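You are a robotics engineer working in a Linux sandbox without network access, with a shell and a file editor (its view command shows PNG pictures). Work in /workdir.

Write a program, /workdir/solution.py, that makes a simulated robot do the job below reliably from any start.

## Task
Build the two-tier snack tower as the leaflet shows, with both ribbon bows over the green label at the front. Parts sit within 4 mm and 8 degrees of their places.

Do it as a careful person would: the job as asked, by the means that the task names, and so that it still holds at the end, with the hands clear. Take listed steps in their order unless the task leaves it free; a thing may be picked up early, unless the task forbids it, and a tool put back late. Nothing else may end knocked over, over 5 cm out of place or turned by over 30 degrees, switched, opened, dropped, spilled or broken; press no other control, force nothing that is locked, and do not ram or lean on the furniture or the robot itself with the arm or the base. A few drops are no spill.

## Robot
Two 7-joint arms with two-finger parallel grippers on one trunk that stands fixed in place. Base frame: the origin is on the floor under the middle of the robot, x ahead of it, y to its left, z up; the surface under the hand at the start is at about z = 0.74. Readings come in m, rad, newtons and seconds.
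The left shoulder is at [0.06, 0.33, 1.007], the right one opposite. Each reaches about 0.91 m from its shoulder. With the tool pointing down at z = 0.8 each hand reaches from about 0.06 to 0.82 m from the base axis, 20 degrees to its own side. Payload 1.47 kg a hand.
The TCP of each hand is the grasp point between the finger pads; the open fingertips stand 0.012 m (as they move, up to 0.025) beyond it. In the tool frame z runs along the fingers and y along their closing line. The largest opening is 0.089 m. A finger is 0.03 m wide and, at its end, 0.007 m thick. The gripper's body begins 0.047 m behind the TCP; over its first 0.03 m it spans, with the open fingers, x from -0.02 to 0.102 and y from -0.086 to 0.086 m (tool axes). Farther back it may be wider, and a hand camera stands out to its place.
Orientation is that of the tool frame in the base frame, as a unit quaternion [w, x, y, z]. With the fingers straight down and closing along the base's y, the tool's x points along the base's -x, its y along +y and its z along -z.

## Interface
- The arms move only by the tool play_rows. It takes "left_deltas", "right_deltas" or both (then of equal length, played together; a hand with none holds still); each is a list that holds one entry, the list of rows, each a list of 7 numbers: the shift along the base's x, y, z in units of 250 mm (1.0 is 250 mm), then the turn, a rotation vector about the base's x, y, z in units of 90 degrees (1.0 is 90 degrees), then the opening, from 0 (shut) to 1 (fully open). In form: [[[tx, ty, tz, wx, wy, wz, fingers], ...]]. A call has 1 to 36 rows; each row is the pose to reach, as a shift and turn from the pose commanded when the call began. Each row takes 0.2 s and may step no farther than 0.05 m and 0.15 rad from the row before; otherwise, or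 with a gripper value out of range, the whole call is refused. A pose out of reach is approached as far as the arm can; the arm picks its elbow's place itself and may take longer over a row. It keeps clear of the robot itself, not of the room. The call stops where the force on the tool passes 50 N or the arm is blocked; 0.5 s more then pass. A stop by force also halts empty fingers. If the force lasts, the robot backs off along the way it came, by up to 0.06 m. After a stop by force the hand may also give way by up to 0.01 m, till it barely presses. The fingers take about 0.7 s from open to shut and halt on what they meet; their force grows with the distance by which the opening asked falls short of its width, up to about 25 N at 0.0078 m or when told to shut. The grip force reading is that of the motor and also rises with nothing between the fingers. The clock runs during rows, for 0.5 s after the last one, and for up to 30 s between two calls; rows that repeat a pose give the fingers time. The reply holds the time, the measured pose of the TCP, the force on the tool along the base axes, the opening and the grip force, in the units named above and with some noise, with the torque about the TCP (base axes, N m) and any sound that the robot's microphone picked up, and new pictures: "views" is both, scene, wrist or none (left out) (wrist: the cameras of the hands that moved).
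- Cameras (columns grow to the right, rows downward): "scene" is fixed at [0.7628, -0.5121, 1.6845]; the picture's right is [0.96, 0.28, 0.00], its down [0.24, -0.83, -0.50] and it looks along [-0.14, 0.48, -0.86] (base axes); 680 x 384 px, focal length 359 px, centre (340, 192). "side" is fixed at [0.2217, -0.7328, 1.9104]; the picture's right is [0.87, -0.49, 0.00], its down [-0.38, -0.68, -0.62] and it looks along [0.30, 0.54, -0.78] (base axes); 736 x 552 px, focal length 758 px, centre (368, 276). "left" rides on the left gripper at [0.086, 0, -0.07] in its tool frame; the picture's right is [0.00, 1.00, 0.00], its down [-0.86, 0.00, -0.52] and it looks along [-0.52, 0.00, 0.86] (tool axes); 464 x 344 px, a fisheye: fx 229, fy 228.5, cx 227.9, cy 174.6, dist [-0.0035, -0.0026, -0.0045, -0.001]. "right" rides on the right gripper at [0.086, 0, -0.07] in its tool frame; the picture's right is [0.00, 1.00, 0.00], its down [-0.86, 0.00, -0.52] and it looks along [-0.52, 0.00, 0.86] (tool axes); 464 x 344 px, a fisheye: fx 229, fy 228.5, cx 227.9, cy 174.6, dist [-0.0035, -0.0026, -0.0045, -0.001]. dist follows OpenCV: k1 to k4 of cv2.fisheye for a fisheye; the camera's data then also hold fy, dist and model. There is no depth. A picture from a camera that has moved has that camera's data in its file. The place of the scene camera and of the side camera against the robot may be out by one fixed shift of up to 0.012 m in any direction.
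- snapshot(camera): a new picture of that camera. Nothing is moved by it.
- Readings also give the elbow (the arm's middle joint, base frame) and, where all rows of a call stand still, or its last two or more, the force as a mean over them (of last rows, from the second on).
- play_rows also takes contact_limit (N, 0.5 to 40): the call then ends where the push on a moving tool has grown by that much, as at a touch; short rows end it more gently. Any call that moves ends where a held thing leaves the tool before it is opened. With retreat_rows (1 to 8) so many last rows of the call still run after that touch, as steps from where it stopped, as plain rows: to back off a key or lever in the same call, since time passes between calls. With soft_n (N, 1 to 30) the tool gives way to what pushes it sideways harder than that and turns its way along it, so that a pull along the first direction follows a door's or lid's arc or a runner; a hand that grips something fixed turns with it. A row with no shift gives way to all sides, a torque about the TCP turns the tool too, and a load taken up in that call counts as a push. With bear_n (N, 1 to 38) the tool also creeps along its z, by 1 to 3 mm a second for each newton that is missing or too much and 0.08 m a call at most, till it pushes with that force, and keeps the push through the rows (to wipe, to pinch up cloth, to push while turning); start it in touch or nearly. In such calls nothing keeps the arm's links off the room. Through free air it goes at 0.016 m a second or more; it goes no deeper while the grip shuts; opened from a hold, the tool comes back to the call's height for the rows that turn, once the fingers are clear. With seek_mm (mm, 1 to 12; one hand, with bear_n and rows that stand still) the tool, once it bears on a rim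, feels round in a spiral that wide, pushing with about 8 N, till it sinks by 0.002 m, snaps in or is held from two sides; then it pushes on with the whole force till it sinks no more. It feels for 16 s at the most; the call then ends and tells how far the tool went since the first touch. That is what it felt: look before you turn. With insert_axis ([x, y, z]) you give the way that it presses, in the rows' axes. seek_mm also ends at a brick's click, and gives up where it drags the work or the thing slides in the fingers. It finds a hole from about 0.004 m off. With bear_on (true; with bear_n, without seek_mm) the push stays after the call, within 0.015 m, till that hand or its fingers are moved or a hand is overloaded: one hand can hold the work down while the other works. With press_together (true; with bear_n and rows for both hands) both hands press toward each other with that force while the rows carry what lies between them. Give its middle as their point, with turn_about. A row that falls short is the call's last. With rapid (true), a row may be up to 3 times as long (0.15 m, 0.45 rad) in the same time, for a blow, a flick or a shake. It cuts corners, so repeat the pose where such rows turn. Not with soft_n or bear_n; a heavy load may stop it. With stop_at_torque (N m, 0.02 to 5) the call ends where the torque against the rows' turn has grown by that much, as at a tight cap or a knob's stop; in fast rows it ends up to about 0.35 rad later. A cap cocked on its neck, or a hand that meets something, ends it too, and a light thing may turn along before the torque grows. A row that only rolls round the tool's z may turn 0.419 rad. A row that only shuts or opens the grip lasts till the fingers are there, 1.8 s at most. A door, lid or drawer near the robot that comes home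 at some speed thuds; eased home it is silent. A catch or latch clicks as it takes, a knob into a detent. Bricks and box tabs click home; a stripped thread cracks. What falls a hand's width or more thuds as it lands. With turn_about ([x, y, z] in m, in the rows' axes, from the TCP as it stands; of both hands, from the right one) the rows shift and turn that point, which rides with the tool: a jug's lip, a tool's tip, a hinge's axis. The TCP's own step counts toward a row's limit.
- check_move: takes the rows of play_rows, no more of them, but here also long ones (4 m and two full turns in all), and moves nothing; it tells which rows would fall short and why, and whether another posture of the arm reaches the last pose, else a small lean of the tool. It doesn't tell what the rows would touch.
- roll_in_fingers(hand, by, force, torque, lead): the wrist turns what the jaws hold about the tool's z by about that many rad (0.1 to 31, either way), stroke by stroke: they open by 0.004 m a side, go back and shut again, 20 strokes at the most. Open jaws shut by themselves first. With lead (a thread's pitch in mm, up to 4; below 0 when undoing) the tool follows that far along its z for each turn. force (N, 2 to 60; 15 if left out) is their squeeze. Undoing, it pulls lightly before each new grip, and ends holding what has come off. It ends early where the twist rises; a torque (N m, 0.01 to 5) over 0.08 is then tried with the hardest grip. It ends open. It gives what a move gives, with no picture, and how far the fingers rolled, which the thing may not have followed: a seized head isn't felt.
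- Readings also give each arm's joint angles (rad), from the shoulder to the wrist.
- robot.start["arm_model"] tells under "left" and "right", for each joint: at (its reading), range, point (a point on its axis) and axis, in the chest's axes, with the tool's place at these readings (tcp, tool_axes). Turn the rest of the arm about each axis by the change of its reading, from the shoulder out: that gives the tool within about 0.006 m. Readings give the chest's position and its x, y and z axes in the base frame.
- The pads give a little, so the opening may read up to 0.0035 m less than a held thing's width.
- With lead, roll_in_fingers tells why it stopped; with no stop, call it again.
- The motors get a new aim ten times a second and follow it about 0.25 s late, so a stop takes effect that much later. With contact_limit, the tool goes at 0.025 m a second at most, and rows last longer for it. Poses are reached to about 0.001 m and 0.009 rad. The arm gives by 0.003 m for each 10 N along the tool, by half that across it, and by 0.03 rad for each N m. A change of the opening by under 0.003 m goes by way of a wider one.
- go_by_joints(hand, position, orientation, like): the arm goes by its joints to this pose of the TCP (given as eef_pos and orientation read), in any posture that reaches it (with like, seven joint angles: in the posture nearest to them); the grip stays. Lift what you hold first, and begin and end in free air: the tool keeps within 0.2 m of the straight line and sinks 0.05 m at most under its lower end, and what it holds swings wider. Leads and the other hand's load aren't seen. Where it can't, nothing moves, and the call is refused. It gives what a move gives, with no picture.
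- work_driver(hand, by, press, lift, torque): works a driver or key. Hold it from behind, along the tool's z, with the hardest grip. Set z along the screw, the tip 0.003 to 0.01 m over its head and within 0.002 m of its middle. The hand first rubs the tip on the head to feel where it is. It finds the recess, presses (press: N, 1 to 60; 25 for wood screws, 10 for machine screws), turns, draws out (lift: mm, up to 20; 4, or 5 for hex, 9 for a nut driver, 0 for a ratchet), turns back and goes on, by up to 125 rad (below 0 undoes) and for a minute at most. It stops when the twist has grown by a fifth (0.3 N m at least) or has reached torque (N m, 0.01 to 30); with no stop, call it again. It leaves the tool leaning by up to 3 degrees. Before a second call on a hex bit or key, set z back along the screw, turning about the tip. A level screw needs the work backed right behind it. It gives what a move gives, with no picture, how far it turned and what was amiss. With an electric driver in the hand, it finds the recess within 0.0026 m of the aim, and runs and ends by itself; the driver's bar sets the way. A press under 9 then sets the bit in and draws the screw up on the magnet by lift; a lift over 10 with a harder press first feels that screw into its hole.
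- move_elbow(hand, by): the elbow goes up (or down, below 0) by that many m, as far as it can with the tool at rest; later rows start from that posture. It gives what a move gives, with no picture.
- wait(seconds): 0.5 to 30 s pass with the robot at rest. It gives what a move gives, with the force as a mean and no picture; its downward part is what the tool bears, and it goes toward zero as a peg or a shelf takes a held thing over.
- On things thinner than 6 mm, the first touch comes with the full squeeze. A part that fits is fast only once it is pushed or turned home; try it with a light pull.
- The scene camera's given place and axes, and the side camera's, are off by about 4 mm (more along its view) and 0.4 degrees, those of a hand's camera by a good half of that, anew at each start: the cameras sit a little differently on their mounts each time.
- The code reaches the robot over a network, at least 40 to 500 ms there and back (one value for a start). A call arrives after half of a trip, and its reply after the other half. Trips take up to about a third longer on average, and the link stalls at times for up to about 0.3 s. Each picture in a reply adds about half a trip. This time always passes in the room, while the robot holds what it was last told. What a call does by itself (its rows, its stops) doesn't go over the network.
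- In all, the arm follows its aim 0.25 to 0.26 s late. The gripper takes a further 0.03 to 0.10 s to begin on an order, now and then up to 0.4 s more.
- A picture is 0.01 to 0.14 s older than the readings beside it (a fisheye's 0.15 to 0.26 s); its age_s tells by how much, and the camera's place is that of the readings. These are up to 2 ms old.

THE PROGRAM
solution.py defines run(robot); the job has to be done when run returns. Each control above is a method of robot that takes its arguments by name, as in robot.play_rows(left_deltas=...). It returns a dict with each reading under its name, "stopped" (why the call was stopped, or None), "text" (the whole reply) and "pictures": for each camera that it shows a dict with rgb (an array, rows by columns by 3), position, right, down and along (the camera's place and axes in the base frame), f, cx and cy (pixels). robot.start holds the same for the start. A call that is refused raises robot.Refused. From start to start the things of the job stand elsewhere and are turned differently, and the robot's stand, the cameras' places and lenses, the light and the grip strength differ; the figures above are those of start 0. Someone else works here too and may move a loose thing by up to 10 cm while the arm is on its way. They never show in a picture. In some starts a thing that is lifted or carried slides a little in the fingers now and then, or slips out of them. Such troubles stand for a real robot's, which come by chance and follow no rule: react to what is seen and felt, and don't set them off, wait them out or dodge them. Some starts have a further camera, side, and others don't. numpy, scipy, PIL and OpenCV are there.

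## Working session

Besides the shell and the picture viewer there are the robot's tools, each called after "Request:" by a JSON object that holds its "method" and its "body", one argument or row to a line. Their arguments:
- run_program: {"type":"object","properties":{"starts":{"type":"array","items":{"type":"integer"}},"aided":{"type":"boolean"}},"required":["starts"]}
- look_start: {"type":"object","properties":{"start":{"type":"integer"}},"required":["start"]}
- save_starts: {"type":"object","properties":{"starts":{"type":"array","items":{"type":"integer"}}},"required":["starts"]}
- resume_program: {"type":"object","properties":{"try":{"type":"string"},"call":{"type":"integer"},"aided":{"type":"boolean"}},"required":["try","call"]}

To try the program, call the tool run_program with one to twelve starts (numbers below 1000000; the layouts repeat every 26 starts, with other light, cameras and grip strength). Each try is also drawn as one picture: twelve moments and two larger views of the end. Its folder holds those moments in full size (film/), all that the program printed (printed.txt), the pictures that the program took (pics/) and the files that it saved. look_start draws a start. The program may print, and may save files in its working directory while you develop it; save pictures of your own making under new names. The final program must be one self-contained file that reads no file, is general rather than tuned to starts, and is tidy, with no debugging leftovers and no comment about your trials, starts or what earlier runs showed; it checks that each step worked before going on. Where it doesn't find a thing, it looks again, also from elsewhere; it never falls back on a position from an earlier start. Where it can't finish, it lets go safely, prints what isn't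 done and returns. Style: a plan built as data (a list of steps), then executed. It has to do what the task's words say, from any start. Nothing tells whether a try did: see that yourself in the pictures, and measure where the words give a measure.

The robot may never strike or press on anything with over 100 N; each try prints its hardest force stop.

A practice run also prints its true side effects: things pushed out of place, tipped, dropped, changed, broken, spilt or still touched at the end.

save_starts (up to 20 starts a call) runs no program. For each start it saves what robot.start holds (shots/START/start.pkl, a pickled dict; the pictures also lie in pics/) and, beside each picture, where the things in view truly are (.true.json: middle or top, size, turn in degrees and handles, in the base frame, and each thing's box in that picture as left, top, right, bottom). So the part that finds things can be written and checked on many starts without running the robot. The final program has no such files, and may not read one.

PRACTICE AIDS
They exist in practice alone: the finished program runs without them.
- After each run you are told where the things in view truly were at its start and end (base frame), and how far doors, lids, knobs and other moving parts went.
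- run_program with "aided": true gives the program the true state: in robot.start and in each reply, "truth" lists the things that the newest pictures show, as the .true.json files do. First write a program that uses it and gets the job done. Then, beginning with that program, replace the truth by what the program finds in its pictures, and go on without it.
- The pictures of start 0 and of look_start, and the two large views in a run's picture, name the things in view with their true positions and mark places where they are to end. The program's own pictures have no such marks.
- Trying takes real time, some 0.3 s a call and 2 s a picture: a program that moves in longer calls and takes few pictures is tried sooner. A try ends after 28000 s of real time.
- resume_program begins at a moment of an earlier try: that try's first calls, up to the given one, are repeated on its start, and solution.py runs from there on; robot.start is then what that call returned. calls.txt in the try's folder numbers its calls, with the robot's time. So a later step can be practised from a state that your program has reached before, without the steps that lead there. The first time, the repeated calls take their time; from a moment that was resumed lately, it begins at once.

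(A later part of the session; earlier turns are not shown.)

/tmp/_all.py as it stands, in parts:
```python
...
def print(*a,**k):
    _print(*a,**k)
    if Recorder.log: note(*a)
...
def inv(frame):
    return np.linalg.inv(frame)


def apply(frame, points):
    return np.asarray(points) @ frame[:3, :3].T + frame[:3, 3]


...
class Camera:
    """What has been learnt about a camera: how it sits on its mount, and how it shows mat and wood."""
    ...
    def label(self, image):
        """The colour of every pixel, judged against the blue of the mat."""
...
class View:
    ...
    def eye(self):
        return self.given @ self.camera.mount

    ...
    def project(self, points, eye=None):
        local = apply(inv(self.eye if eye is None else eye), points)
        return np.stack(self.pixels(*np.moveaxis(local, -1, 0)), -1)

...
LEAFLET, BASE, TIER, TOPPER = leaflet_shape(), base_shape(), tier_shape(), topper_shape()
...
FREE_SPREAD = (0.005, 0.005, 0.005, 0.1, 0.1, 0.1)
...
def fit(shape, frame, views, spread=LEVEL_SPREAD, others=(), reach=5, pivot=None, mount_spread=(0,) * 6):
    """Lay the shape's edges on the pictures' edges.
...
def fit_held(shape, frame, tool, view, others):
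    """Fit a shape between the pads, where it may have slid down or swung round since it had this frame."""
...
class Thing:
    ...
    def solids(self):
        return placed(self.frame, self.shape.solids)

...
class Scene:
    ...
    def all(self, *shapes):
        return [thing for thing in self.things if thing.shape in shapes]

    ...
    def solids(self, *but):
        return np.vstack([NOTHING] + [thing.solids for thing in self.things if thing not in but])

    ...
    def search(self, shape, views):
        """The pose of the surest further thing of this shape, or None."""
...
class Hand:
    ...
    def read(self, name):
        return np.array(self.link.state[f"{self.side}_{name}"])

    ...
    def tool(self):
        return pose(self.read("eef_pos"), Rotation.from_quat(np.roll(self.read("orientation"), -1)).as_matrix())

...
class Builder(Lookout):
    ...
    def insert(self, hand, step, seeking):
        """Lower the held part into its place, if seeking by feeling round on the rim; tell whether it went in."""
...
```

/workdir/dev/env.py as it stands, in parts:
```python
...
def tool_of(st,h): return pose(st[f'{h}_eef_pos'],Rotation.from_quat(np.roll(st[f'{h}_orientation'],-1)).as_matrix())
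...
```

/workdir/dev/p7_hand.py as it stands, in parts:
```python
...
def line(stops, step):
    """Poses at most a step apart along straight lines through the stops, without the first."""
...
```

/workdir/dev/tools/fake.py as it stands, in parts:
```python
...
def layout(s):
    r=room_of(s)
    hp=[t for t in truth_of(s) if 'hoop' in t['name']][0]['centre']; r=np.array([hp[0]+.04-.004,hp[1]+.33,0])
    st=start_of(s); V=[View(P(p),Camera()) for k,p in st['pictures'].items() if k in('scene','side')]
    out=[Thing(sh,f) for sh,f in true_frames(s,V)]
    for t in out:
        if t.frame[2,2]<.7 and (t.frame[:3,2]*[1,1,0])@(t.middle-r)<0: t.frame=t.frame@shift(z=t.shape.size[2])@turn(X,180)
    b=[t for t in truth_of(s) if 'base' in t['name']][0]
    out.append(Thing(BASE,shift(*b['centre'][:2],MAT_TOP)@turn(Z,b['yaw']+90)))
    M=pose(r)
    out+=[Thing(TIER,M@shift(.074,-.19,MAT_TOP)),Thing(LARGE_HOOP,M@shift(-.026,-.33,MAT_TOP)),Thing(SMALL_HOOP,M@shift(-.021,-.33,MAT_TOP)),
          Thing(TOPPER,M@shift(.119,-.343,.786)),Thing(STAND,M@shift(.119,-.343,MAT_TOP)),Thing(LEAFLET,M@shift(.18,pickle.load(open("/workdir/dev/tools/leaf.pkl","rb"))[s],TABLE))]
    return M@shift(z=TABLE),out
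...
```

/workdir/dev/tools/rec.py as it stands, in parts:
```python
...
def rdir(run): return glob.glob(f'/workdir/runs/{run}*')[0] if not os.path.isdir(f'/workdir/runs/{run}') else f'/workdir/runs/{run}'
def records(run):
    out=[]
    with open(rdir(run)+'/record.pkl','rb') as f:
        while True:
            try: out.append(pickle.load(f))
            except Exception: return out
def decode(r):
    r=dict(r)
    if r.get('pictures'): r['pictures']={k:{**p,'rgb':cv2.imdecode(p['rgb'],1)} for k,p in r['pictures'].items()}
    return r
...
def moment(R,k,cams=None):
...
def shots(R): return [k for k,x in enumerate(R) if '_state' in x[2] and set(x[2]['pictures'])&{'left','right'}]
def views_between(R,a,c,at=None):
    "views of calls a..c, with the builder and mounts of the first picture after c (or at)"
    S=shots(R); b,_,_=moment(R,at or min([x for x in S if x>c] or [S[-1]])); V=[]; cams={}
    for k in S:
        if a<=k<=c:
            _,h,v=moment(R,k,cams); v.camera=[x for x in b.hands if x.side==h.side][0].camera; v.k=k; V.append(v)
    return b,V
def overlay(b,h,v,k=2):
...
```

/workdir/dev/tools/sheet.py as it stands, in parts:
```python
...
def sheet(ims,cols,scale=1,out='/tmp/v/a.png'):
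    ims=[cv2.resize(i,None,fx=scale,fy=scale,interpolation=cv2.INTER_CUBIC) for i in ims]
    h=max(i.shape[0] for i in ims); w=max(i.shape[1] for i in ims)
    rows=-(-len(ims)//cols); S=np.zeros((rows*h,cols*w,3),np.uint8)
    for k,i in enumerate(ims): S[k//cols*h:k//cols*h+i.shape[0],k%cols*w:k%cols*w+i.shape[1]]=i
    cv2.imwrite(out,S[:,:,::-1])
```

View /tmp/v/a.png

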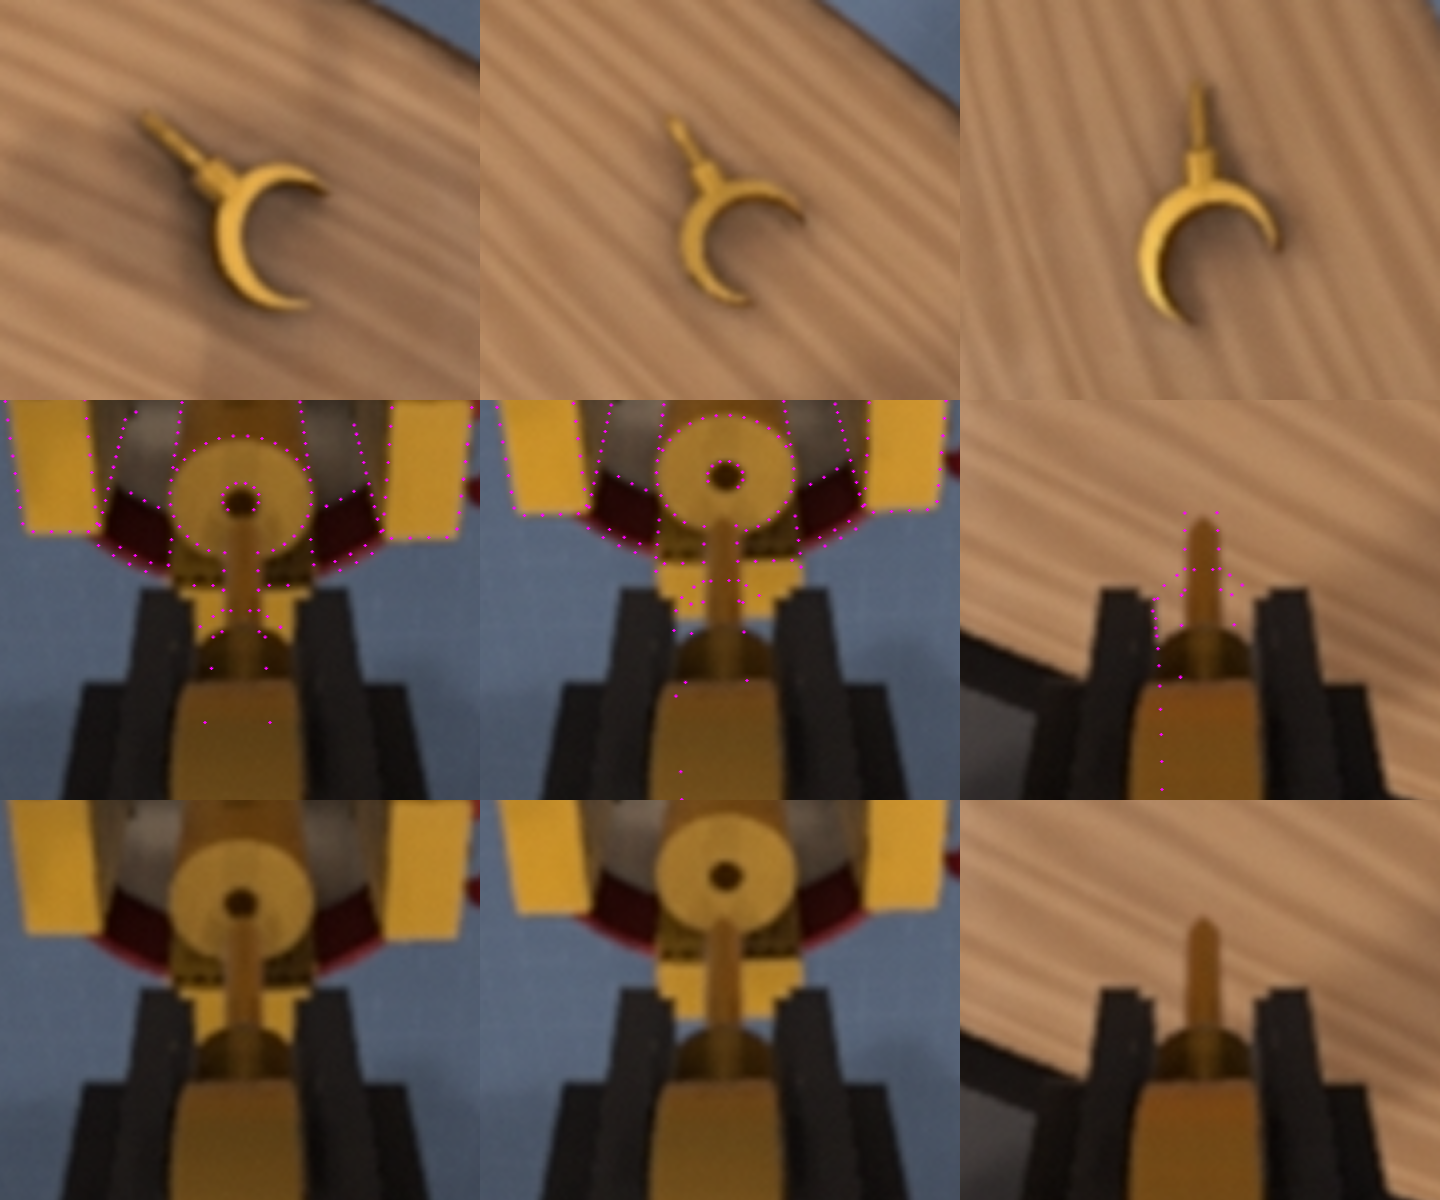

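```bash
cd /workdir/dev; cat > /tmp/t31.py <<'E'
import sys; sys.path.insert(0,'/workdir/dev/tools')
from rec import *
R=records('016_start30')
b,V=views_between(R,609,622,at=624)
t=b.scene.all(TOPPER)
if not t: t=moment(R,616)[0].scene.all(TOPPER)
print(t)
F=b.scene.search(TOPPER,V) if not t else t[0].frame
r=fit(TOPPER,F,V,FREE_SPREAD); F=r.frame; print(F,r.support)
# rectify onto the topper's y-z plane
ims=[]
for v in V[:3]:
    ys,zs=np.meshgrid(np.arange(-0.035,0.035,0.0001),np.arange(0.07,-0.04,-0.0001))
    p=v.project(apply(F,np.dstack([0*ys,ys,zs])))
    im=cv2.remap(v.image,p[...,0].astype(np.float32),p[...,1].astype(np.float32),cv2.INTER_CUBIC)
    for z in range(-35,20,5): cv2.line(im,(250,int((70-z)*10)),(280,int((70-z)*10)),(255,255,255),1); cv2.putText(im,str(z),(205,int((70-z)*10)+5),0,.5,(255,255,255),1)
    ims.append(im[300:,100:600]); print(v.k,apply(inv(F),v.eye[:3,3]))
sheet(ims,3)
E
python3 /tmp/t31.py; cat p7_hand.py
```

```text
[]
[616] search crescent topper [ 0.3485 -0.0663  0.7477] 1764 0.79 0.66
[[-0.0994 -0.9438 -0.3152  0.3545]
 [ 0.0568  0.3109 -0.9487 -0.0484]
 [ 0.9934 -0.1122  0.0227  0.7476]
 [ 0.      0.      0.      1.    ]] 0.654300168634064
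609 [ 0.325   0.0905 -0.0473]
612 [0.3633 0.016  0.105 ]
614 [ 0.2968 -0.1402  0.0697]
# ---------------------------------------------------------------- moving a hand

HIGHEST_WAY = 1.3


class Link:
    """The robot with its newest readings."""

    def __init__(self, robot):
        self.robot, self.state = robot, robot.start

    def call(self, control, **arguments):
        try:
            self.state = getattr(self.robot, control)(**arguments)
        except self.robot.Refused as refusal:
            note("refused", refusal)  #dbg
            raise Blocked(f"the robot refused a move ({refusal})") from refusal
        return self.state


def between(start, end, parts):
    """The poses at these parts of the straight way from one pose to another."""
    spin = Rotation.from_matrix(end[:3, :3] @ start[:3, :3].T).as_rotvec()
    return [pose(start[:3, 3] + part * (end[:3, 3] - start[:3, 3]), Rotation.from_rotvec(part * spin).as_matrix() @ start[:3, :3])
            for part in parts]


def line(stops, step):
    """Poses at most a step apart along straight lines through the stops, without the first."""
    out = []
    for start, end in zip(stops, stops[1:]):
        distance, angle = apart(start, end)
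        count = max(1, math.ceil(distance / step), math.ceil(angle / 7.5))
        out += between(start, end, np.arange(1, count + 1) / count)
    return out


class Hand:
    """One arm with its gripper and camera.

    `held` is the thing in the fingers, with its pose in the tool's frame. `shunned` are poses that
    the arm did not get to.
    """

    def __init__(self, link, side):
        self.link, self.side = link, side
        self.arm, self.camera = Arm(link.state, side), Camera()
        self.aim, self.opening, self.held, self.shunned = self.tool, FULL_OPENING, None, []
        self.home = pose(self.arm.shoulder + (0.21, 0, 0.02)) @ POINTING_DOWN
        self.parked = np.vstack([self.solids(self.arm.solve(self.home)[0])[0], self.arm.foot])

    def read(self, name):
        return np.array(self.link.state[f"{self.side}_{name}"])

    @property
    def tool(self):
        return pose(self.read("eef_pos"), Rotation.from_quat(np.roll(self.read("orientation"), -1)).as_matrix())

    @property
    def joints(self):
        return self.read("joint angles")

    @property
    def width(self):
        return float(self.read("gripper_width"))

    @property
    def load(self):
        return self.held.solids if self.held else NOTHING

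    def solids(self, joints=None):
        """Links, gripper and load at joint angles (n, 7), or as they stand."""
        tools, links = self.arm.forward(self.joints[None] if joints is None else joints)
        return np.concatenate([links, placed(tools, [*HOUSING, *fingers(self.width), *self.load])], 1)

    def check_hold(self):
        if self.held and self.width < 0.006:
            name, self.held = self.held.shape.name, None
            raise Trouble(f"the {name} slipped out of the fingers")

    def glide(self, *targets, opening=None, step=0.03, rest=0, **options):
        """Go along straight lines through the targets; tell whether the last one was reached."""
        self.opening = self.opening if opening is None else float(np.clip(opening, 0, FULL_OPENING))
        poses = line([self.aim, *(targets or [self.aim])], step)
        poses += poses[-1:] * rest
        for first in range(0, len(poses), 36):
            rows = [np.r_[(frame[:3, 3] - self.aim[:3, 3]) / 0.25,
                          Rotation.from_matrix(frame[:3, :3] @ self.aim[:3, :3].T).as_rotvec() / (np.pi / 2),
                          self.opening / FULL_OPENING].tolist() for frame in poses[first:first + 36]]
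            reply = self.link.call("play_rows", **{f"{self.side}_deltas": [rows]}, **options)
            if not self.arrive(poses[first:first + 36][-1], reply):
                return False
        return True

    def arrive(self, target, reply):
        reached = not reply["stopped"] and apart(self.tool, target)[0] < 0.007
        if not reached: note("short", self.side, (self.tool - target)[:3, 3], str(reply["stopped"])[:90], self.read("force"))  #dbg
        if not reached and not reply["stopped"]:
            self.shunned.append(target)
        way = (target - self.aim)[:3, 3]
        part = np.clip((self.tool - self.aim)[:3, 3] @ way / (way @ way + 1e-12), 0, 1)
        (stop,) = between(self.aim, target, [1 if reached else part])
        distance, angle = apart(stop, self.tool)
        self.aim = stop if reached or (distance < 0.003 and angle < 2) else self.tool
        self.check_hold()
        return reached

    def seek(self):
        """Bear down on a rim and feel round for the way in."""
        rows = [[0] * 6 + [self.opening / FULL_OPENING]] * 5
        self.link.call("play_rows", **{f"{self.side}_deltas": [rows]}, bear_n=5, seek_mm=4, insert_axis=[0, 0, -1])
        note("seek", self.link.state["text"][:330].replace("\n", " ").split("clock")[0][:70], str(self.link.state["stopped"])[30:90])  #dbg
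        self.aim = self.tool
        self.check_hold()

    def legs(self, start, goal):
        """Postures that part a move by the joints so that the tool does not bulge and a load does not swing far."""
        postures = np.linspace(start, goal, 11)
        tools = self.arm.forward(postures)[0]
        straight = np.array(between(tools[0], tools[-1], np.linspace(0, 1, 11)))
        if (np.linalg.norm((tools - straight)[:, :3, 3], axis=1).max() > 0.15
                or tools[:, 2, 3].min() < straight[:, 2, 3].min() - 0.04
                or (self.held and np.linalg.norm((tools - straight)[:, 2, :3], axis=1).max() > 0.2)):
            return self.legs(start, postures[5]) + self.legs(postures[5], goal)
        return [goal]

    def swing(self, target, joints):
        """Go to a pose by the joints, or by rows where that is refused; tell whether the posture came out as asked."""
        postures = self.legs(self.joints, joints)
        for tool, posture in zip([*self.arm.forward(postures)[0][:-1], target], postures):
            orientation = np.roll(Rotation.from_matrix(tool[:3, :3]).as_quat(), 1)
            try:
                reached = self.arrive(tool, self.link.call(
                    "go_by_joints", hand=self.side, position=tool[:3, 3].tolist(),
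                    orientation=orientation.tolist(), like=posture.tolist()))
            except Blocked:
                reached = self.glide(*self.arm.forward(np.linspace(self.joints, posture, 9)[1:-1])[0], tool, rest=1)
                note("by rows", reached, self.joints, posture)  #dbg
            if np.abs(self.joints - posture).max() > 0.4: note("posture", self.joints, posture)  #dbg
            if not reached or np.abs(self.joints - posture).max() > 0.7:
                return False
        return True

    def effort(self, start, goal):
        """The cost of a move by the joints. With a load, it is high near the wrist's singularity."""
        joints = np.linspace(start, goal, 30)
        joints = joints[np.abs(joints[:, 5]) < 0.8]
        awkward = self.held and len(joints) and self.arm.agility(joints).min() < 0.03
        return np.abs(goal - start).max() + 0.5 + 4 * bool(awkward)

    def way_is_clear(self, start, goal, obstacles):
        joints = np.linspace(start, goal, 3 + int(np.abs(goal - start).max() / 0.06))
        gaps = clearance(self.solids(joints), obstacles)
        return gaps.min() >= min(0.015, gaps[0] - 0.002, gaps[-1] - 0.002)

    def vias(self, target, joints):
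        """Postures to go by: over the middle of the way, near home, above both ends and with the wrist untwisted."""
        here = self.aim[:3, 3]
        middle = pose(np.r_[(here + target[:3, 3])[:2] / 2 * [0.8, 1], max(here[2], target[2, 3], 1.0) + 0.06])
        solved, more = [self.arm.solve([middle @ POINTING_DOWN, shift(0.12, 0, 0.08) @ self.home])], []
        for frame, posture in ((self.aim, self.joints), (target, joints)):
            inward = unit(self.arm.shoulder - frame[:3, 3]) * [0.08, 0.08, 0]
            solved.append(self.arm.solve([pose(0.06 * Z) @ frame, pose(inward + 0.07 * Z) @ frame], posture))
            more.append(posture - [0, 0.3, 0, 0, 0, 0, 0])
            if self.held and posture[5] < 0.2:
                more.append(more[-1] * [1, 1, 1, 1, 0, 1, 0.5])
        postures = np.array(more + [posture for found in solved for posture, cost in zip(*found) if np.isfinite(cost)])
        return postures[self.arm.forward(postures)[0][:, 2, 3] < HIGHEST_WAY]

    def way(self, target, joints, obstacles):
        """The poses and postures along the easiest free way to a pose; none if there is no such way."""
        postures = np.array([self.joints, joints, *self.vias(target, joints)])
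        stops = [self.aim, target, *self.arm.forward(postures[2:])[0]]
        routes = [list(zip((0, *via), (*via, 1)))
                  for count in range(4) for via in itertools.permutations(range(2, len(stops)), count)]
        effort = functools.cache(lambda a, b: self.effort(postures[a], postures[b]))
        clear = functools.cache(lambda a, b: self.way_is_clear(postures[a], postures[b], obstacles))
        routes.sort(key=lambda legs: sum(effort(*leg) for leg in legs))
        legs = next((legs for legs in routes if all(clear(*leg) for leg in legs)), [])
        return [(stops[end], postures[end]) for _, end in legs]

    def travel(self, target, joints, obstacles):
        """Go to a pose through free air, if possible in the given posture."""
        if np.abs(joints - self.joints).max() < 0.03 and apart(self.aim, target)[0] < 0.001:
            return
        for _ in range(3):
            way = self.way(target, joints, obstacles)
            if all(self.swing(tool, posture) for tool, posture in way):
                break
        if np.abs(self.aim - target).max() > 0.002:
            self.shunned.append(target)
            raise Blocked(f"the {self.side} arm found no free way")

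    def bearing(self, point):
        return math.degrees(math.atan2(*(point - self.arm.shoulder)[1::-1]))

    def look(self, *robot):
        """Stand still for a moment and take a picture; `robot` are further solids of the robot that it may show."""
        self.glide(views="wrist")
        gripper = placed(self.tool, HOUSING[:2] + fingers(self.width))
        return View(self.link.state["pictures"][self.side], self.camera, [*gripper, *robot])
```

View /tmp/v/a.png

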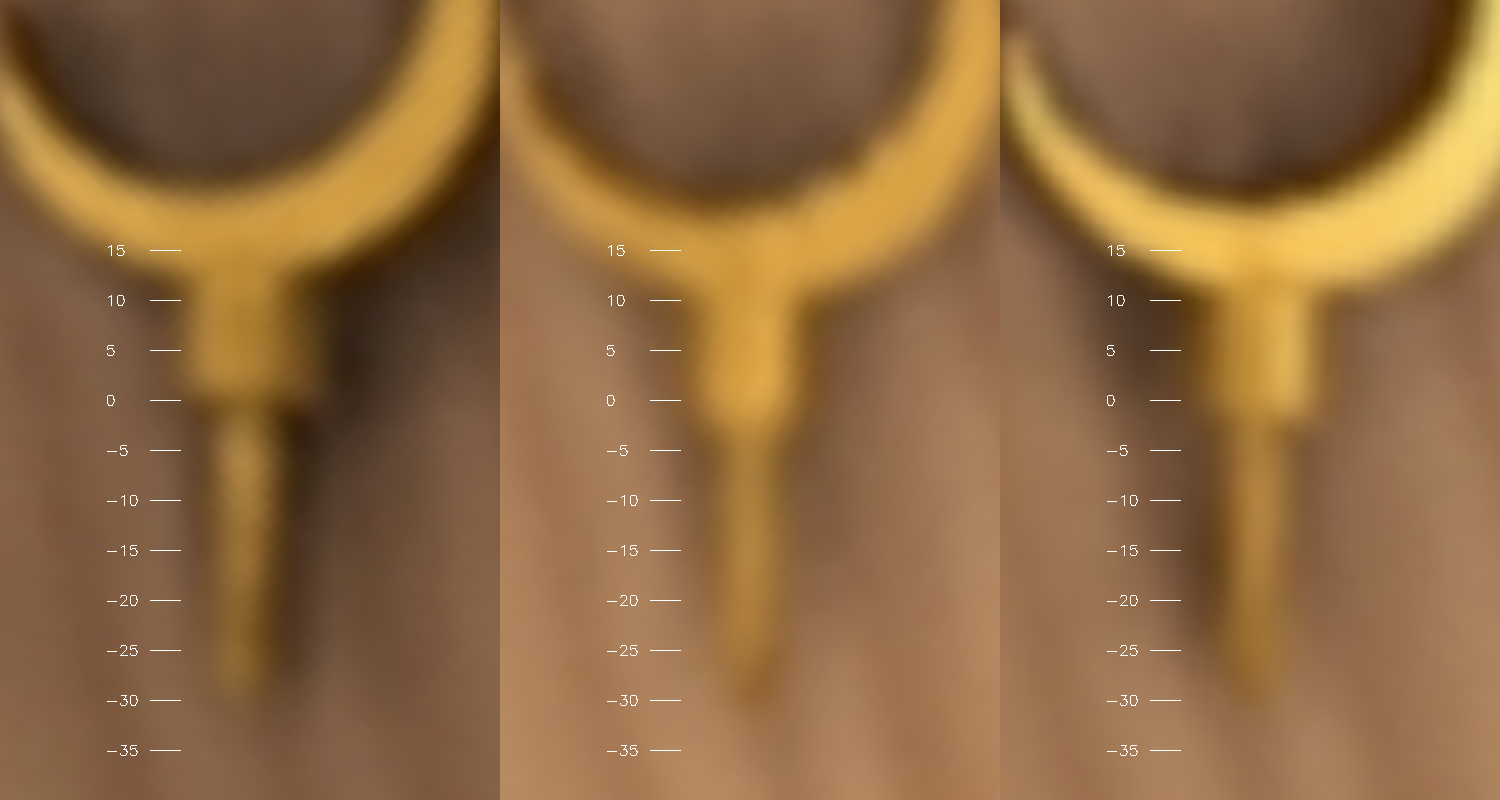

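```bash
cd /workdir/dev; cat > /tmp/t32.py <<'E'
import sys; sys.path.insert(0,'/workdir/dev/tools')
from rec import *
ims=[];raw=[]
for run,c in (('016_start30',557),('016_start44',458),('016_start55',688),('016_start45',626)):
    R=records(run); b,h,v=moment(R,c); print(run,h.held.frame[:3].ravel().round(4),h.width, h.camera.mount[:3,3])
    im=overlay(b,h,v,3); ims.append(im[3*150:3*330,3*168:3*288])
    im=cv2.resize(v.image,None,fx=3,fy=3,interpolation=cv2.INTER_CUBIC); raw.append(im[3*150:3*330,3*168:3*288])
    if '30' in run:
        for k in range(549,557): print(k,R[k][0],np.round(R[k][2]['right_eef_pos'],4),R[k][2]['right_gripper_width'],R[k][2]['right_force'])
        print(moment(R,600)[1].held.frame)
sheet(ims+raw,4)
E
python3 /tmp/t32.py
```

```text
016_start30 [ 0.     -1.      0.     -0.0004 -1.     -0.      0.     -0.     -0.     -0.     -1.      0.0302] 0.014 [ 0.0005  0.0008 -0.0001]
549 play_rows [ 0.7355 -0.2997  0.8982] 0.0316 [0.5, -0.6, 0.4]
550 play_rows [ 0.7359 -0.3     0.8484] 0.0316 [0.1, -0.8, 0.9]
551 play_rows [ 0.7359 -0.2999  0.8486] 0.0316 [-0.8, 0.0, 0.1]
552 play_rows [ 0.7349 -0.3013  0.8151] 0.0316 [0.5, 0.2, 0.2]
553 play_rows [ 0.7348 -0.3013  0.8151] 0.014 [-0.4, -0.4, -0.1]
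554 play_rows [ 0.7346 -0.3004  0.8477] 0.014 [-0.2, -0.4, -0.8]
555 play_rows [ 0.7336 -0.3025  0.9268] 0.014 [-0.3, -1.1, -0.4]
556 go_by_joints [0.5943 0.0402 1.0184] 0.014 [0.7, 0.3, -0.4]
[[ 0.0048 -0.999  -0.0452  0.0009]
 [-0.9998 -0.0057  0.0187  0.0007]
 [-0.0189  0.0451 -0.9988  0.0375]
 [ 0.      0.      0.      1.    ]]
016_start44 [ 0.     -1.      0.      0.0001 -1.     -0.      0.     -0.     -0.     -0.     -1.      0.0314] 0.0139 [ 0.002  -0.0022 -0.0047]
016_start55 [ 0.     -1.      0.      0.0001 -1.     -0.      0.     -0.     -0.     -0.     -1.      0.0292] 0.0141 [ 0.001  -0.0026  0.0017]
016_start45 [ 0.     -1.      0.     -0.0011 -1.     -0.      0.     -0.     -0.     -0.     -1.      0.0297] 0.0139 [-0.0023 -0.0017  0.0026]
```

View /tmp/v/a.png

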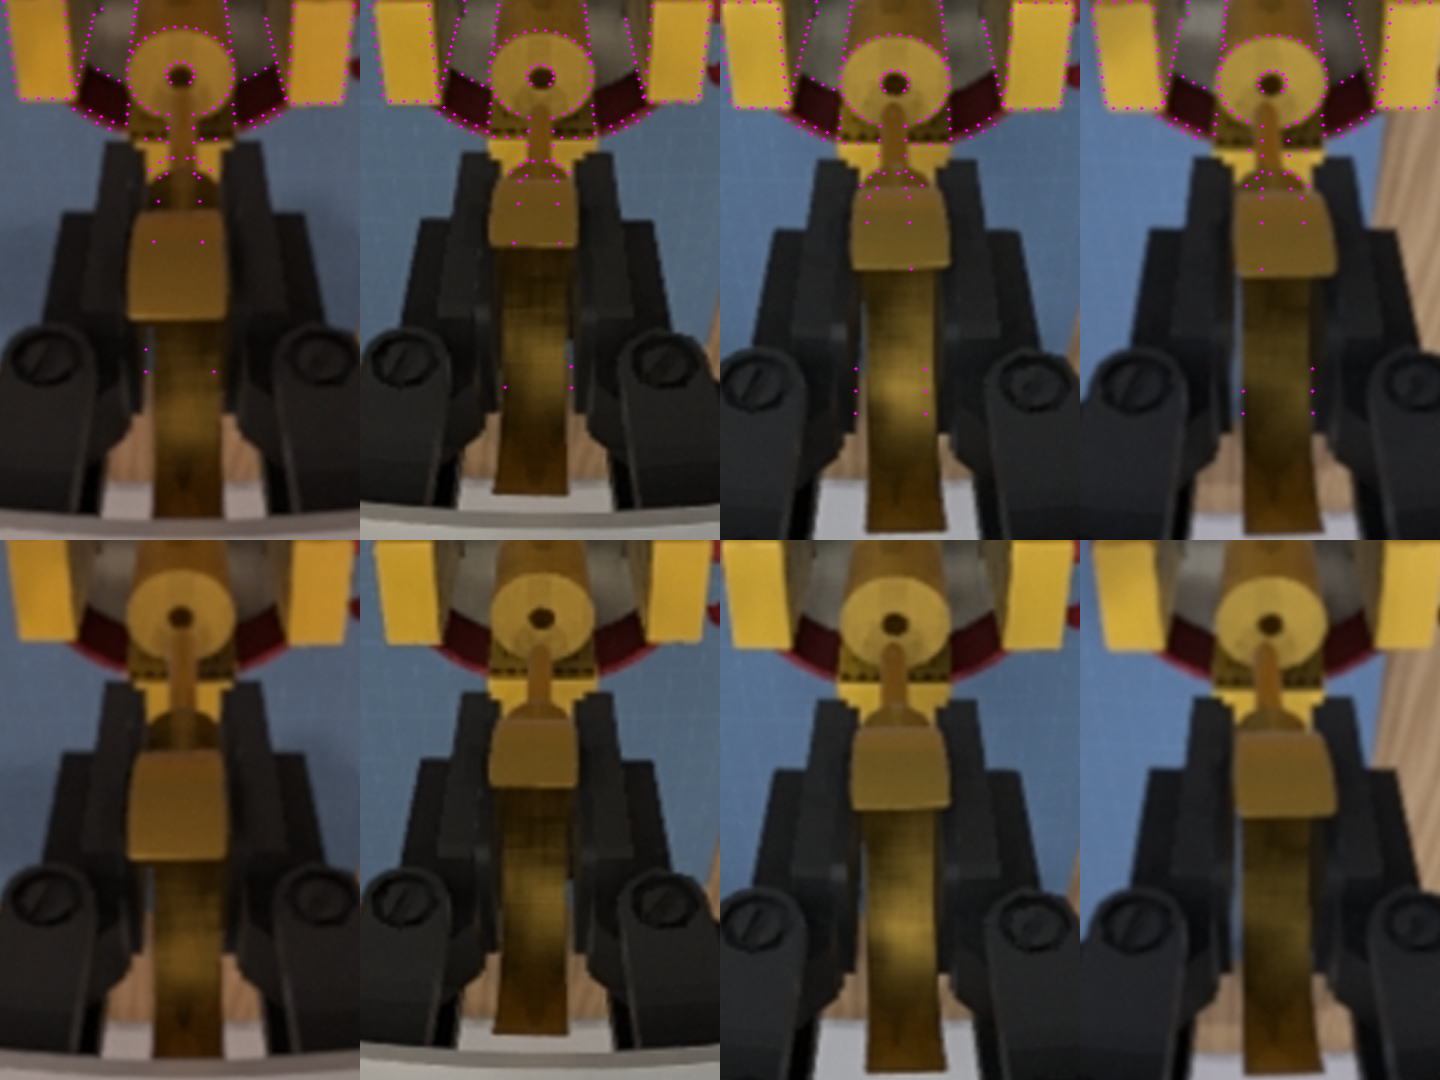

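```bash
cd /workdir/dev; sed -n 60,144p p3_view.py; grep -n "def hidden" -A22 p1_geometry.py; grep -n "def fingers" -B12 -A22 p2_robot.py
```

```text
    def __init__(self, picture, camera, robot=()):
        self.camera = camera
        axes = np.array([picture["right"], picture["down"], picture["along"]]).T
        self.given = pose(picture["position"], Rotation.from_matrix(axes).as_matrix())
        self.focal = picture["f"], picture.get("fy", picture["f"])
        self.centre = picture["cx"], picture["cy"]
        self.bend = picture.get("dist") if picture.get("model") == "fisheye" else None
        self.image = np.ascontiguousarray(picture["rgb"])
        self.labels = camera.label(self.image.astype(np.float32))
        self.labels[self.outline(robot)] = UNSEEN

    @property
    def eye(self):
        return self.given @ self.camera.mount

    def pixels(self, x, y, z):
        """Columns and rows of points in the camera's axes."""
        if self.bend is None:
            scale = 1 / np.maximum(z, 1e-3)
        else:
            radius = np.sqrt(x * x + y * y) + 1e-9
            angle = np.arctan2(radius, z)
            k, square = self.bend, np.minimum(angle * angle, 2)
            scale = angle * (1 + square * (k[0] + square * (k[1] + square * (k[2] + square * k[3])))) / radius
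        return self.centre[0] + self.focal[0] * x * scale, self.centre[1] + self.focal[1] * y * scale

    def project(self, points, eye=None):
        local = apply(inv(self.eye if eye is None else eye), points)
        return np.stack(self.pixels(*np.moveaxis(local, -1, 0)), -1)

    def rays(self, columns, rows):
        """Rough directions of pixels in the base frame."""
        x, y = (columns - self.centre[0]) / self.focal[0], (rows - self.centre[1]) / self.focal[1]
        angle = np.hypot(x, y) + 1e-9
        z = np.ones_like(x) if self.bend is None else angle / np.tan(angle)
        return unit(np.stack([x, y, z], -1)) @ self.eye[:3, :3].T

    def outline(self, solids, margin=1):
        """The pixels that show these solids."""
        mask = np.zeros(self.labels.shape, np.uint8)
        ring = np.array([(math.cos(a), math.sin(a), 0) for a in np.arange(32) * np.pi / 16])
        square = ring / np.abs(ring).max(1, keepdims=True)
        for row in solids:
            loop = square * row[12:15] + ring * (row[15] + row[16])
            points = np.vstack([loop + Z * (row[14] + row[16]) * height for height in (-1, -0.5, 0, 0.5, 1)])
            points = points @ row[3:12].reshape(3, 3).T + row[:3]
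            points = points[unit(points - self.eye[:3, 3]) @ self.eye[:3, 2] > 0.1]
            if len(points) > 2:
                cv2.fillConvexPoly(mask, cv2.convexHull(self.project(points).round().astype(np.int32)), 1)
        return cv2.dilate(mask, disc(2 * margin + 1)) > 0


def evidence(labels, colours):
    """Per pixel: 1 for the colours, -1 for bare background, about 0 where something else may hide it."""
    table = np.full(UNSEEN + 1, -0.2, np.float32)
    table[[WOOD, BLUE, PAPER]], table[[VAGUE, UNSEEN]] = -1, 0
    table[list(colours)] = 1
    return cv2.GaussianBlur(table[labels], (0, 0), 1.5)


def hidden(points, eye, solids, margin):
    """Which points lie behind one of the solids, grown by the margin, as seen from the eye."""
    if not len(solids):
        return np.zeros(len(points), bool)
    solids = np.asarray(solids)
    axes = solids[:, 3:12].reshape(-1, 3, 3)
    start = (points - solids[:, None, :3]) @ axes
    way = (eye - points) @ axes + 1e-9
    half = solids[:, None, 12:15] + solids[:, None, 15:16] * [1, 1, 0] + margin
    a, b = (-half - start) / way, (half - start) / way
    radius = np.where(solids[:, 15:16] > 0, half[..., 0], 9.0)
    flat = (way[..., :2] ** 2).sum(-1)
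    middle = -(start * way)[..., :2].sum(-1) / flat
    chord = np.sqrt(np.clip(middle ** 2 - ((start[..., :2] ** 2).sum(-1) - radius ** 2) / flat, 0, None))
    enter = np.maximum(np.minimum(a, b).max(-1), np.maximum(middle - chord, 0))
    leave = np.minimum(np.maximum(a, b).min(-1), np.minimum(middle + chord, 1))
    return (enter < leave).any(0)


def sample(image, columns, rows, outside=0, method=cv2.INTER_LINEAR):
    columns, rows = (np.atleast_2d(np.asarray(v, np.float32)) for v in (columns, rows))
    return cv2.remap(image, columns, rows, method, borderValue=outside)


13-    block((-0.039, 0.039), (-0.053, 0.053), (-0.185, -0.090)),
14-    block((-0.060, -0.030), (-0.018, 0.018), (-0.120, -0.077)),
15-    block((0.070, 0.112), (-0.014, 0.014), (-0.100, -0.063)),
16-    block((0.035, 0.080), (-0.008, 0.008), (-0.125, -0.085)),
17-]
18-
19-
20-def fingertip(opening):
21-    """How far the fingertips stand beyond the TCP."""
22-    return float(np.interp(opening, [0, 0.03, 0.053, 0.07, FULL_OPENING], [0.024, 0.0245, 0.022, 0.018, 0.012]))
23-
24-
25:def fingers(opening, shut=None):
26-    """The solids that the fingers sweep between two openings."""
27-    shut = opening if shut is None else shut
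28-    tip, back = fingertip(shut), fingertip(opening)
29-    bands = [(0.007, tip, back - 0.014), (0.013, tip - 0.014, back - 0.042),
30-             (0.028, tip - 0.042, back - 0.058), (0.045, tip - 0.058, back - 0.095)]
31-    return [block((-FINGER_HALF, FINGER_HALF), (side * shut / 2, side * (opening / 2 + thick)), (low, high))
32-            for side in (-1, 1) for thick, low, high in bands]
33-
34-
35-def about(axis, angles):
36-    """Rotation matrices about the y (1) or z (2) axis."""
37-    i, j = ((2, 0), (0, 1))[axis - 1]
38-    out = np.zeros(np.shape(angles) + (3, 3))
39-    out[..., axis, axis] = 1
40-    out[..., i, i] = out[..., j, j] = np.cos(angles)
41-    out[..., j, i], out[..., i, j] = np.sin(angles), -np.sin(angles)
42-    return out
43-
44-
45-class Arm:
46-    """Kinematics of one arm."""
47-
```

```bash
cd /workdir/dev; cat p0_debug.py; sed -n 1,59p p3_view.py; ls /workdir/runs | tr '\n' ' '
```

```text
import pickle as _pk, time as _tm
def note(*a):
    import numpy as np
    f=lambda x: np.array2string(x,precision=(4 if np.abs(x).max()<1.2 and x.size==3 and abs(x[2])>.5 else 2) if np.abs(x).max()>.05 else 4,suppress_small=True,separator=' ') if isinstance(x,np.ndarray) and x.ndim else (f'{float(x):.3g}' if isinstance(x,(float,np.floating,np.ndarray)) else str(x))
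    _print(f'[{Recorder.count}]',*map(f,a),flush=True,file=Recorder.log)
_print=print
def print(*a,**k):
    _print(*a,**k)
    if Recorder.log: note(*a)
class Recorder:
    log=None; count=0; builder=None; enabled=True
    def __init__(s,robot):
        if Recorder.enabled: Recorder.log=open('notes.txt','w')
        s.robot=robot; s.start=robot.start; s.Refused=robot.Refused; s.f=open('record.pkl','wb') if Recorder.enabled else None; s.save('start',{},robot.start)
    def save(s,name,args,r):
        import cv2
        if not s.f: return
        r=dict(r)
        b=Recorder.builder
        if b and r.get('pictures'):
            r['_state']=dict(mat=b.scene.mat,things=[(t.shape.name,t.frame,t.step and PLAN.index(t.step)-1) for t in b.scene.things],
                hands={h.side:(h.camera.mount,h.held and (h.held.shape.name,h.held.frame)) for h in b.hands})
        if r.get('pictures'): r['pictures']={k:{**p,'rgb':cv2.imencode('.png',p['rgb'])[1]} for k,p in r['pictures'].items()}
        _pk.dump((name,args,r),s.f); s.f.flush()
    def __getattr__(s,name):
        def call(**args):
            Recorder.count+=1
            try: r=getattr(s.robot,name)(**args)
            except s.Refused as e:
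                s.save(name,args,{'refused':str(e)}); raise
            s.save(name,args,r)
            for l in str(r.get('text','')).split('\n'):
                if 'sound' in l.lower() or 'thud' in l: note('SOUND',l[:100])
            return r
        return call
def audit(b):
    note('cpu',_tm.process_time(),'clock',b.link.state['clock'])
# ---------------------------------------------------------------- pictures

WOOD, BLUE, PAPER, WHITE, CARD, BROWN, YELLOW, GREEN, RED, VAGUE, UNSEEN = range(11)


def disc(size):
    return cv2.getStructuringElement(cv2.MORPH_ELLIPSE, (size, size))


def tidy(mask, close, open_):
    mask = cv2.morphologyEx(mask.astype(np.uint8), cv2.MORPH_OPEN, disc(2) | 1)
    mask = cv2.morphologyEx(mask, cv2.MORPH_CLOSE, disc(close))
    return cv2.morphologyEx(mask, cv2.MORPH_OPEN, disc(open_)) > 0


def tones(image, blur):
    """Log red over green, log green over blue and log green."""
    logs = np.log(cv2.GaussianBlur(image, (0, 0), blur) + 4)
    return np.dstack([logs[..., 0] - logs[..., 1], logs[..., 1] - logs[..., 2], logs[..., 1]])


@dataclass
class Camera:
    """What has been learnt about a camera: how it sits on its mount, and how it shows mat and wood."""
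    mount: np.ndarray = field(default_factory=pose)
    mat: tuple = (-0.2, -0.2, 4.7)
    wood: float = -0.095

    def label(self, image):
        """The colour of every pixel, judged against the blue of the mat."""
        sharp, smooth = tones(image, 0.7), tones(image, 1.3)
        a, b, light = np.moveaxis(smooth, -1, 0)
        blue = (a + b < -0.2) & (np.abs(a - b) < 0.15) & (light > 3.8)
        if blue.sum() > 4000:
            self.mat = np.median(smooth[blue], 0)
        a, b, light = np.moveaxis(smooth - self.mat, -1, 0)
        tan, hue = (np.abs(a - 0.41) < 0.1) & (np.abs(b - 0.52) < 0.12), 0.67 * b - a - 0.068 * light
        if tan.sum() > 20000:
            self.wood = np.median(hue[tan])
        a, b, light = np.moveaxis(sharp - self.mat, -1, 0)
        plain = (np.abs(a - 0.2) < 0.11) & (np.abs(b - 0.25) < 0.17)
        red = a - b > 0.55
        labels = np.where(light < -0.55, VAGUE, WOOD).astype(np.uint8)
        for colour, mask in (
                (BLUE, (np.abs(a) < 0.1) & (np.abs(b) < 0.12)), (PAPER, plain),
                (WHITE, plain & (b > 0.26) & (light > 0.35)),
                (CARD, tidy(tan & (hue > self.wood + 0.018), 5, 5)), (VAGUE, plain & (light < -0.6)),
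                (BROWN, tidy((a - 0.7 * b > 0.16 + 0.05 * light) & (a > 0.33) & (light < 0.2) & ~red, 9, 3)),
                (YELLOW, tidy((b > 0.62) & (a > 0.25) & (b - a > 0.26), 7, 3)),
                (GREEN, tidy((a < 0.1) & (b > 0.4) & (b - a > 0.45), 7, 3)), (RED, red), (UNSEEN, light < -2.4)):
            labels[mask] = colour
        for colour in (WOOD, PAPER, CARD):
            mask = (labels == colour).astype(np.uint8)
            labels[mask > cv2.morphologyEx(mask, cv2.MORPH_OPEN, disc(3) | 1)] = VAGUE
        return labels


class View:
    """One picture; the pixels that show the robot's own solids count as unseen."""
003_start19 004_start0 005_start1 006_start0 006_start19 006_start24 007_start22 007_start4 008_start0 008_start13 008_start14 008_start16 008_start23 008_start3 008_start5 008_start9 009_start0 009_start7 010_start0 010_start25 010_start7 011_start25 012_start0 012_start5 013_start0 014_start0 014_start19 014_start5 014_start9 015_start26 015_start29 015_start31 015_start35 016_start30 016_start34 016_start44 016_start45 016_start55 016_start57 
```

```bash
cd /workdir/dev; cat > tools/heldtest.py <<'E'
"collect: first hover picture of every successful install; evaluate fit_held against the seated pose"
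import sys; sys.path.insert(0,'/workdir/dev/tools')
from rec import *
import re
def collect(runs):
    out=[]
    for run in runs:
        R=records(run); S=shots(R); d=rdir(run)
        lines=open(d+('/notes.txt' if os.path.exists(d+'/notes.txt') else '/printed.txt')).read().split('\n')
        ev=[(int(m[1]),m[2],m[3]) for l in lines if (m:=re.match(r'\[(\d+)\] (fetch|measure|INSERT|SOUGHT|PUSHED|track|set down)\W*(.*)',l))]
        ms=[];last=None
        for k,kind,rest in ev:
            if kind in('fetch','set down'): ms=[];last=None
            elif kind=='measure': ms.append(k)
            elif kind in('INSERT','SOUGHT','PUSHED'): last=k
            elif kind=='track' and last and ms:
                side=[s for s in('left','right') if s in R[ms[0]][2]['pictures']][0]
                st=R[k][2]['_state']; name=R[ms[0]][2]['_state']['hands'][side][1][0]
                place=[f for n,f,i in st['things'] if n==name][-1]
                mat=Camera(); 
                for kk in [s for s in S if s<=ms[0] and side in R[s][2]['pictures']][-3:]: mat.label(decode(R[kk][2])['pictures'][side]['rgb'].astype(np.float32))
                out.append(dict(run=run,k=ms[0],R=[(None,None,{k:v for k,v in R[0][2].items() if k!='pictures'}),R[ms[0]]],seat=tool_of(R[last][2],side),place=place,name=name,side=side,cam=(mat.mat,mat.wood),n=len(ms)))
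                ms=[];last=None
    return out
def load(c):
    b,h,v=moment(c['R'],1,{c['side']:c['cam']}); return b,h,v
if __name__=='__main__':
    if sys.argv[1]=='collect':
        old=pickle.load(open('/workdir/dev/held.pkl','rb')) if os.path.exists('/workdir/dev/held.pkl') else []
        C=[c for c in old if c['run'] not in sys.argv[2:]]+collect(sys.argv[2:]); pickle.dump(C,open('/workdir/dev/held.pkl','wb')); print(len(C))
    else:
        C=pickle.load(open('/workdir/dev/held.pkl','rb')); E={}
        for c in C:
            if sys.argv[1]!='all' and not any(a in c['name'] for a in sys.argv[1:]): continue
            b,h,v=load(c); sh=h.held.shape
            r=fit_held(sh,h.tool@h.held.frame,h.tool,v,b.scene.solids()); H=inv(h.tool)@r.frame
            foot=np.array([0,0,-0.028 if sh is TOPPER else 0])
            e=c['seat'][:3,:3].T@(apply(c['seat']@H,foot)-apply(c['place'],foot))*1e3; e0=c['seat'][:3,:3].T@(apply(c['seat']@h.held.frame,foot)-apply(c['place'],foot))*1e3
            E.setdefault(c['name'],[]).append([*e,r.support])
            if np.abs(e).max()>2.2 or np.abs(e0).max()>2.5 or r.support<.5 or sh is TOPPER: print(c['run'],c['k'],c['name'],'prior',e0.round(1),'fit',e.round(1),round(r.support,2),r.count)
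        for n,e in E.items(): e=np.array(e); print(n,len(e),'mean',e.mean(0).round(2),'sd',e.std(0).round(2))
E
python3 tools/heldtest.py collect 015_start26 015_start35 015_start31 016_start30 016_start34 016_start44 016_start45 016_start55 016_start57 014_start19 014_start5 014_start9 && time python3 tools/heldtest.py all
```

```text
Traceback (most recent call last):
  File "/workdir/dev/tools/heldtest.py", line 30, in <module>
    C=[c for c in old if c['run'] not in sys.argv[2:]]+collect(sys.argv[2:]); pickle.dump(C,open('/workdir/dev/held.pkl','wb')); print(len(C))
                                                       ~~~~~~~^^^^^^^^^^^^^^
  File "/workdir/dev/tools/heldtest.py", line 19, in collect
    place=[f for n,f,i in st['things'] if n==name][-1]
          ~~~~~~~~~~~~~~~~~~~~~~~~~~~~~~~~~~~~~~~~^^^^
IndexError: list index out of range
```

```bash
cd /workdir/dev; python3 - <<'E'
s=open('tools/heldtest.py').read()
s=s.replace("elif kind=='track' and last and ms:","elif kind=='track' and last and ms and '_state' in R[k][2] and R[ms[0]][2]['_state']['hands'] and any(n==h[1][0] for h in R[ms[0]][2]['_state']['hands'].values() if h[1] for n,f,i in R[k][2]['_state']['things']):")
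open('tools/heldtest.py','w').write(s)
E
python3 tools/heldtest.py collect 015_start26 015_start35 015_start31 016_start30 016_start34 016_start44 016_start45 016_start55 016_start57 014_start19 014_start5 014_start9 && time python3 tools/heldtest.py all | cut -c1-150
```

```text
149
015_start26 71 green pack prior [ 1.6 -0.8 -7.8] fit [ 2.1 -0.8 -6.9] 0.59 51
015_start26 98 green pack prior [ 3.4  0.5 -6.1] fit [-0.7  1.  -2. ] 0.68 53
015_start26 125 green pack prior [-0.2 -0.2  0.7] fit [-1.5  0.2  4.1] 0.74 50
015_start26 146 green pack prior [-1.2  0.1  3.2] fit [-1.2  0.2  2.6] 0.8 44
015_start26 164 brown pack prior [ 1.4  0.7 -3.6] fit [-0.3  0.8 -0.5] 0.84 45
015_start26 181 brown pack prior [  0.8   0.2 -11.8] fit [ 0.2  0.3 -4.9] 0.87 45
015_start26 203 brown pack prior [ 0.4  0.6 -3.5] fit [-0.3  0.  -1.1] 0.81 43
015_start26 240 brown pack prior [ 1.8 -0.5 -3.4] fit [ 0.5  0.1 -0.3] 0.86 44
015_start26 258 large hoop prior [ 3.6  3.3 -6.3] fit [ 1.3  1.7 -2.9] 0.37 146
015_start26 279 upper tier prior [-0.   1.  -0.1] fit [ 0.7  2.3 -0.2] 0.97 143
015_start26 299 toffee bar prior [ 1.4 -0.2 -3.4] fit [ 0.1  0.3 -1. ] 0.8 41
015_start26 394 small hoop prior [-0.3  0.4 -1.4] fit [-0.8 -0.8 -1.1] 0.44 205
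015_start26 441 crescent topper prior [ 1.4 -0.9 -0.9] fit [0.  0.  0.2] 0.71 87
015_start35 355 brown pack prior [-3.8 -1.5  0.2] fit [-4.3 -1.2  0.3] 0.83 41
015_start35 476 toffee bar prior [-0.1  0.9 -3.9] fit [-0.4  0.4 -4.4] 0.9 40
015_start35 515 crescent topper prior [-0.1 -0.3 -0.2] fit [-0.   0.1 -0.2] 0.76 37
015_start31 65 card column prior [-0.9 -0.7 -0.3] fit [-0.7 -0.4 -2.6] 0.97 60
015_start31 120 green pack prior [-1.6  0.4 -4.5] fit [-0.5  0.4 -5.7] 0.94 51
016_start30 191 green pack prior [-0.8  0.3 -3.1] fit [-0.9  0.1  0.9] 0.95 42
016_start44 458 crescent topper prior [-0.2 -0.3 -0.8] fit [-0.1 -0.6 -0.9] 0.58 24
016_start45 411 large hoop prior [ 2.1  3.8 -2.2] fit [-0.5  0.4  1.2] 0.93 148
016_start45 626 crescent topper prior [ 0.4  1.1 -0.3] fit [ 1.  -0.9  1.6] 0.77 26
016_start55 49 card column prior [-1.2  0.2 -8.6] fit [-1.5  0.9 -1.9] 0.89 64
016_start55 112 green pack prior [-0.3  0.3 -2.6] fit [-0.6  0.4 -1.9] 0.92 51
016_start55 220 brown pack prior [-1.3  0.8  0.5] fit [-9.3  0.1  1.3] 0.58 43
016_start55 603 toffee bar prior [-0.2 -2.2 -7.2] fit [ 0.3 -3.  -1.8] 0.9 41
016_start55 625 toffee bar prior [-2.   1.5 -8.8] fit [-1.5  0.8  0.4] 1.0 42
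016_start55 648 toffee bar prior [ 0.1  0.2 -1.4] fit [-0.7 -0.3  2.5] 0.82 40
016_start55 688 crescent topper prior [-0.6 -0.7 -0.6] fit [-0.7 -0.6  1.9] 0.71 34
016_start57 126 green pack prior [ 0.3 -0.5 -0.5] fit [ 4.6 -0.2 -0.5] 0.67 51
014_start19 340 toffee bar prior [ 3.1  3.1 -3.3] fit [ 3.1  3.3 -3.8] 0.84 38
014_start19 396 toffee bar prior [-22.6 -34.3 -20. ] fit [-23.2 -34.4 -20.2] 0.89 38
014_start19 403 toffee bar prior [-25.7 -36.2 -25.5] fit [-25.1 -36.1 -25.6] 0.95 20
014_start19 408 toffee bar prior [-26.3 -35.  -25.2] fit [-27.5 -35.  -25.3] 0.94 17
014_start19 440 toffee bar prior [-0.1 -1.7 -2.7] fit [ 0.3 -1.5 -3.4] 0.97 39
014_start9 97 card column prior [-2.8  8.   4.6] fit [-1.2  8.2  1.4] 0.92 59
014_start9 177 green pack prior [-0.1 -0.1  4.4] fit [-1.4  0.3  4.4] 0.77 43
014_start9 195 green pack prior [-4.3 -0.   4.1] fit [-2.7 -0.5  3.5] 0.79 43
014_start9 213 green pack prior [-1.7  0.1  5. ] fit [-1.2 -0.4  4.9] 0.78 41
card column 13 mean [-0.45  0.65  0.1   0.91] sd [0.51 2.24 1.09 0.04]
green pack 45 mean [-0.11  0.03  0.32  0.88] sd [1.05 0.47 1.99 0.09]
brown pack 35 mean [-0.41  0.04 -0.    0.9 ] sd [1.72 0.51 0.95 0.08]
large hoop 8 mean [0.22 0.06 0.2  0.84] sd [0.63 0.67 1.26 0.18]
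upper tier 8 mean [ 0.43  0.63 -0.46  0.98] sd [0.9  0.73 0.44 0.02]
toffee bar 29 mean [-2.48 -3.49 -2.7   0.89] sd [ 7.8  10.82  7.32  0.08]
small hoop 6 mean [ 0.2  -0.14 -0.97  0.84] sd [0.54 0.75 0.19 0.18]
crescent topper 5 mean [ 0.04 -0.38  0.51  0.71] sd [0.56 0.39 1.07 0.07]
real	0m23.912s
user	0m21.107s
sys	0m2.732s
```

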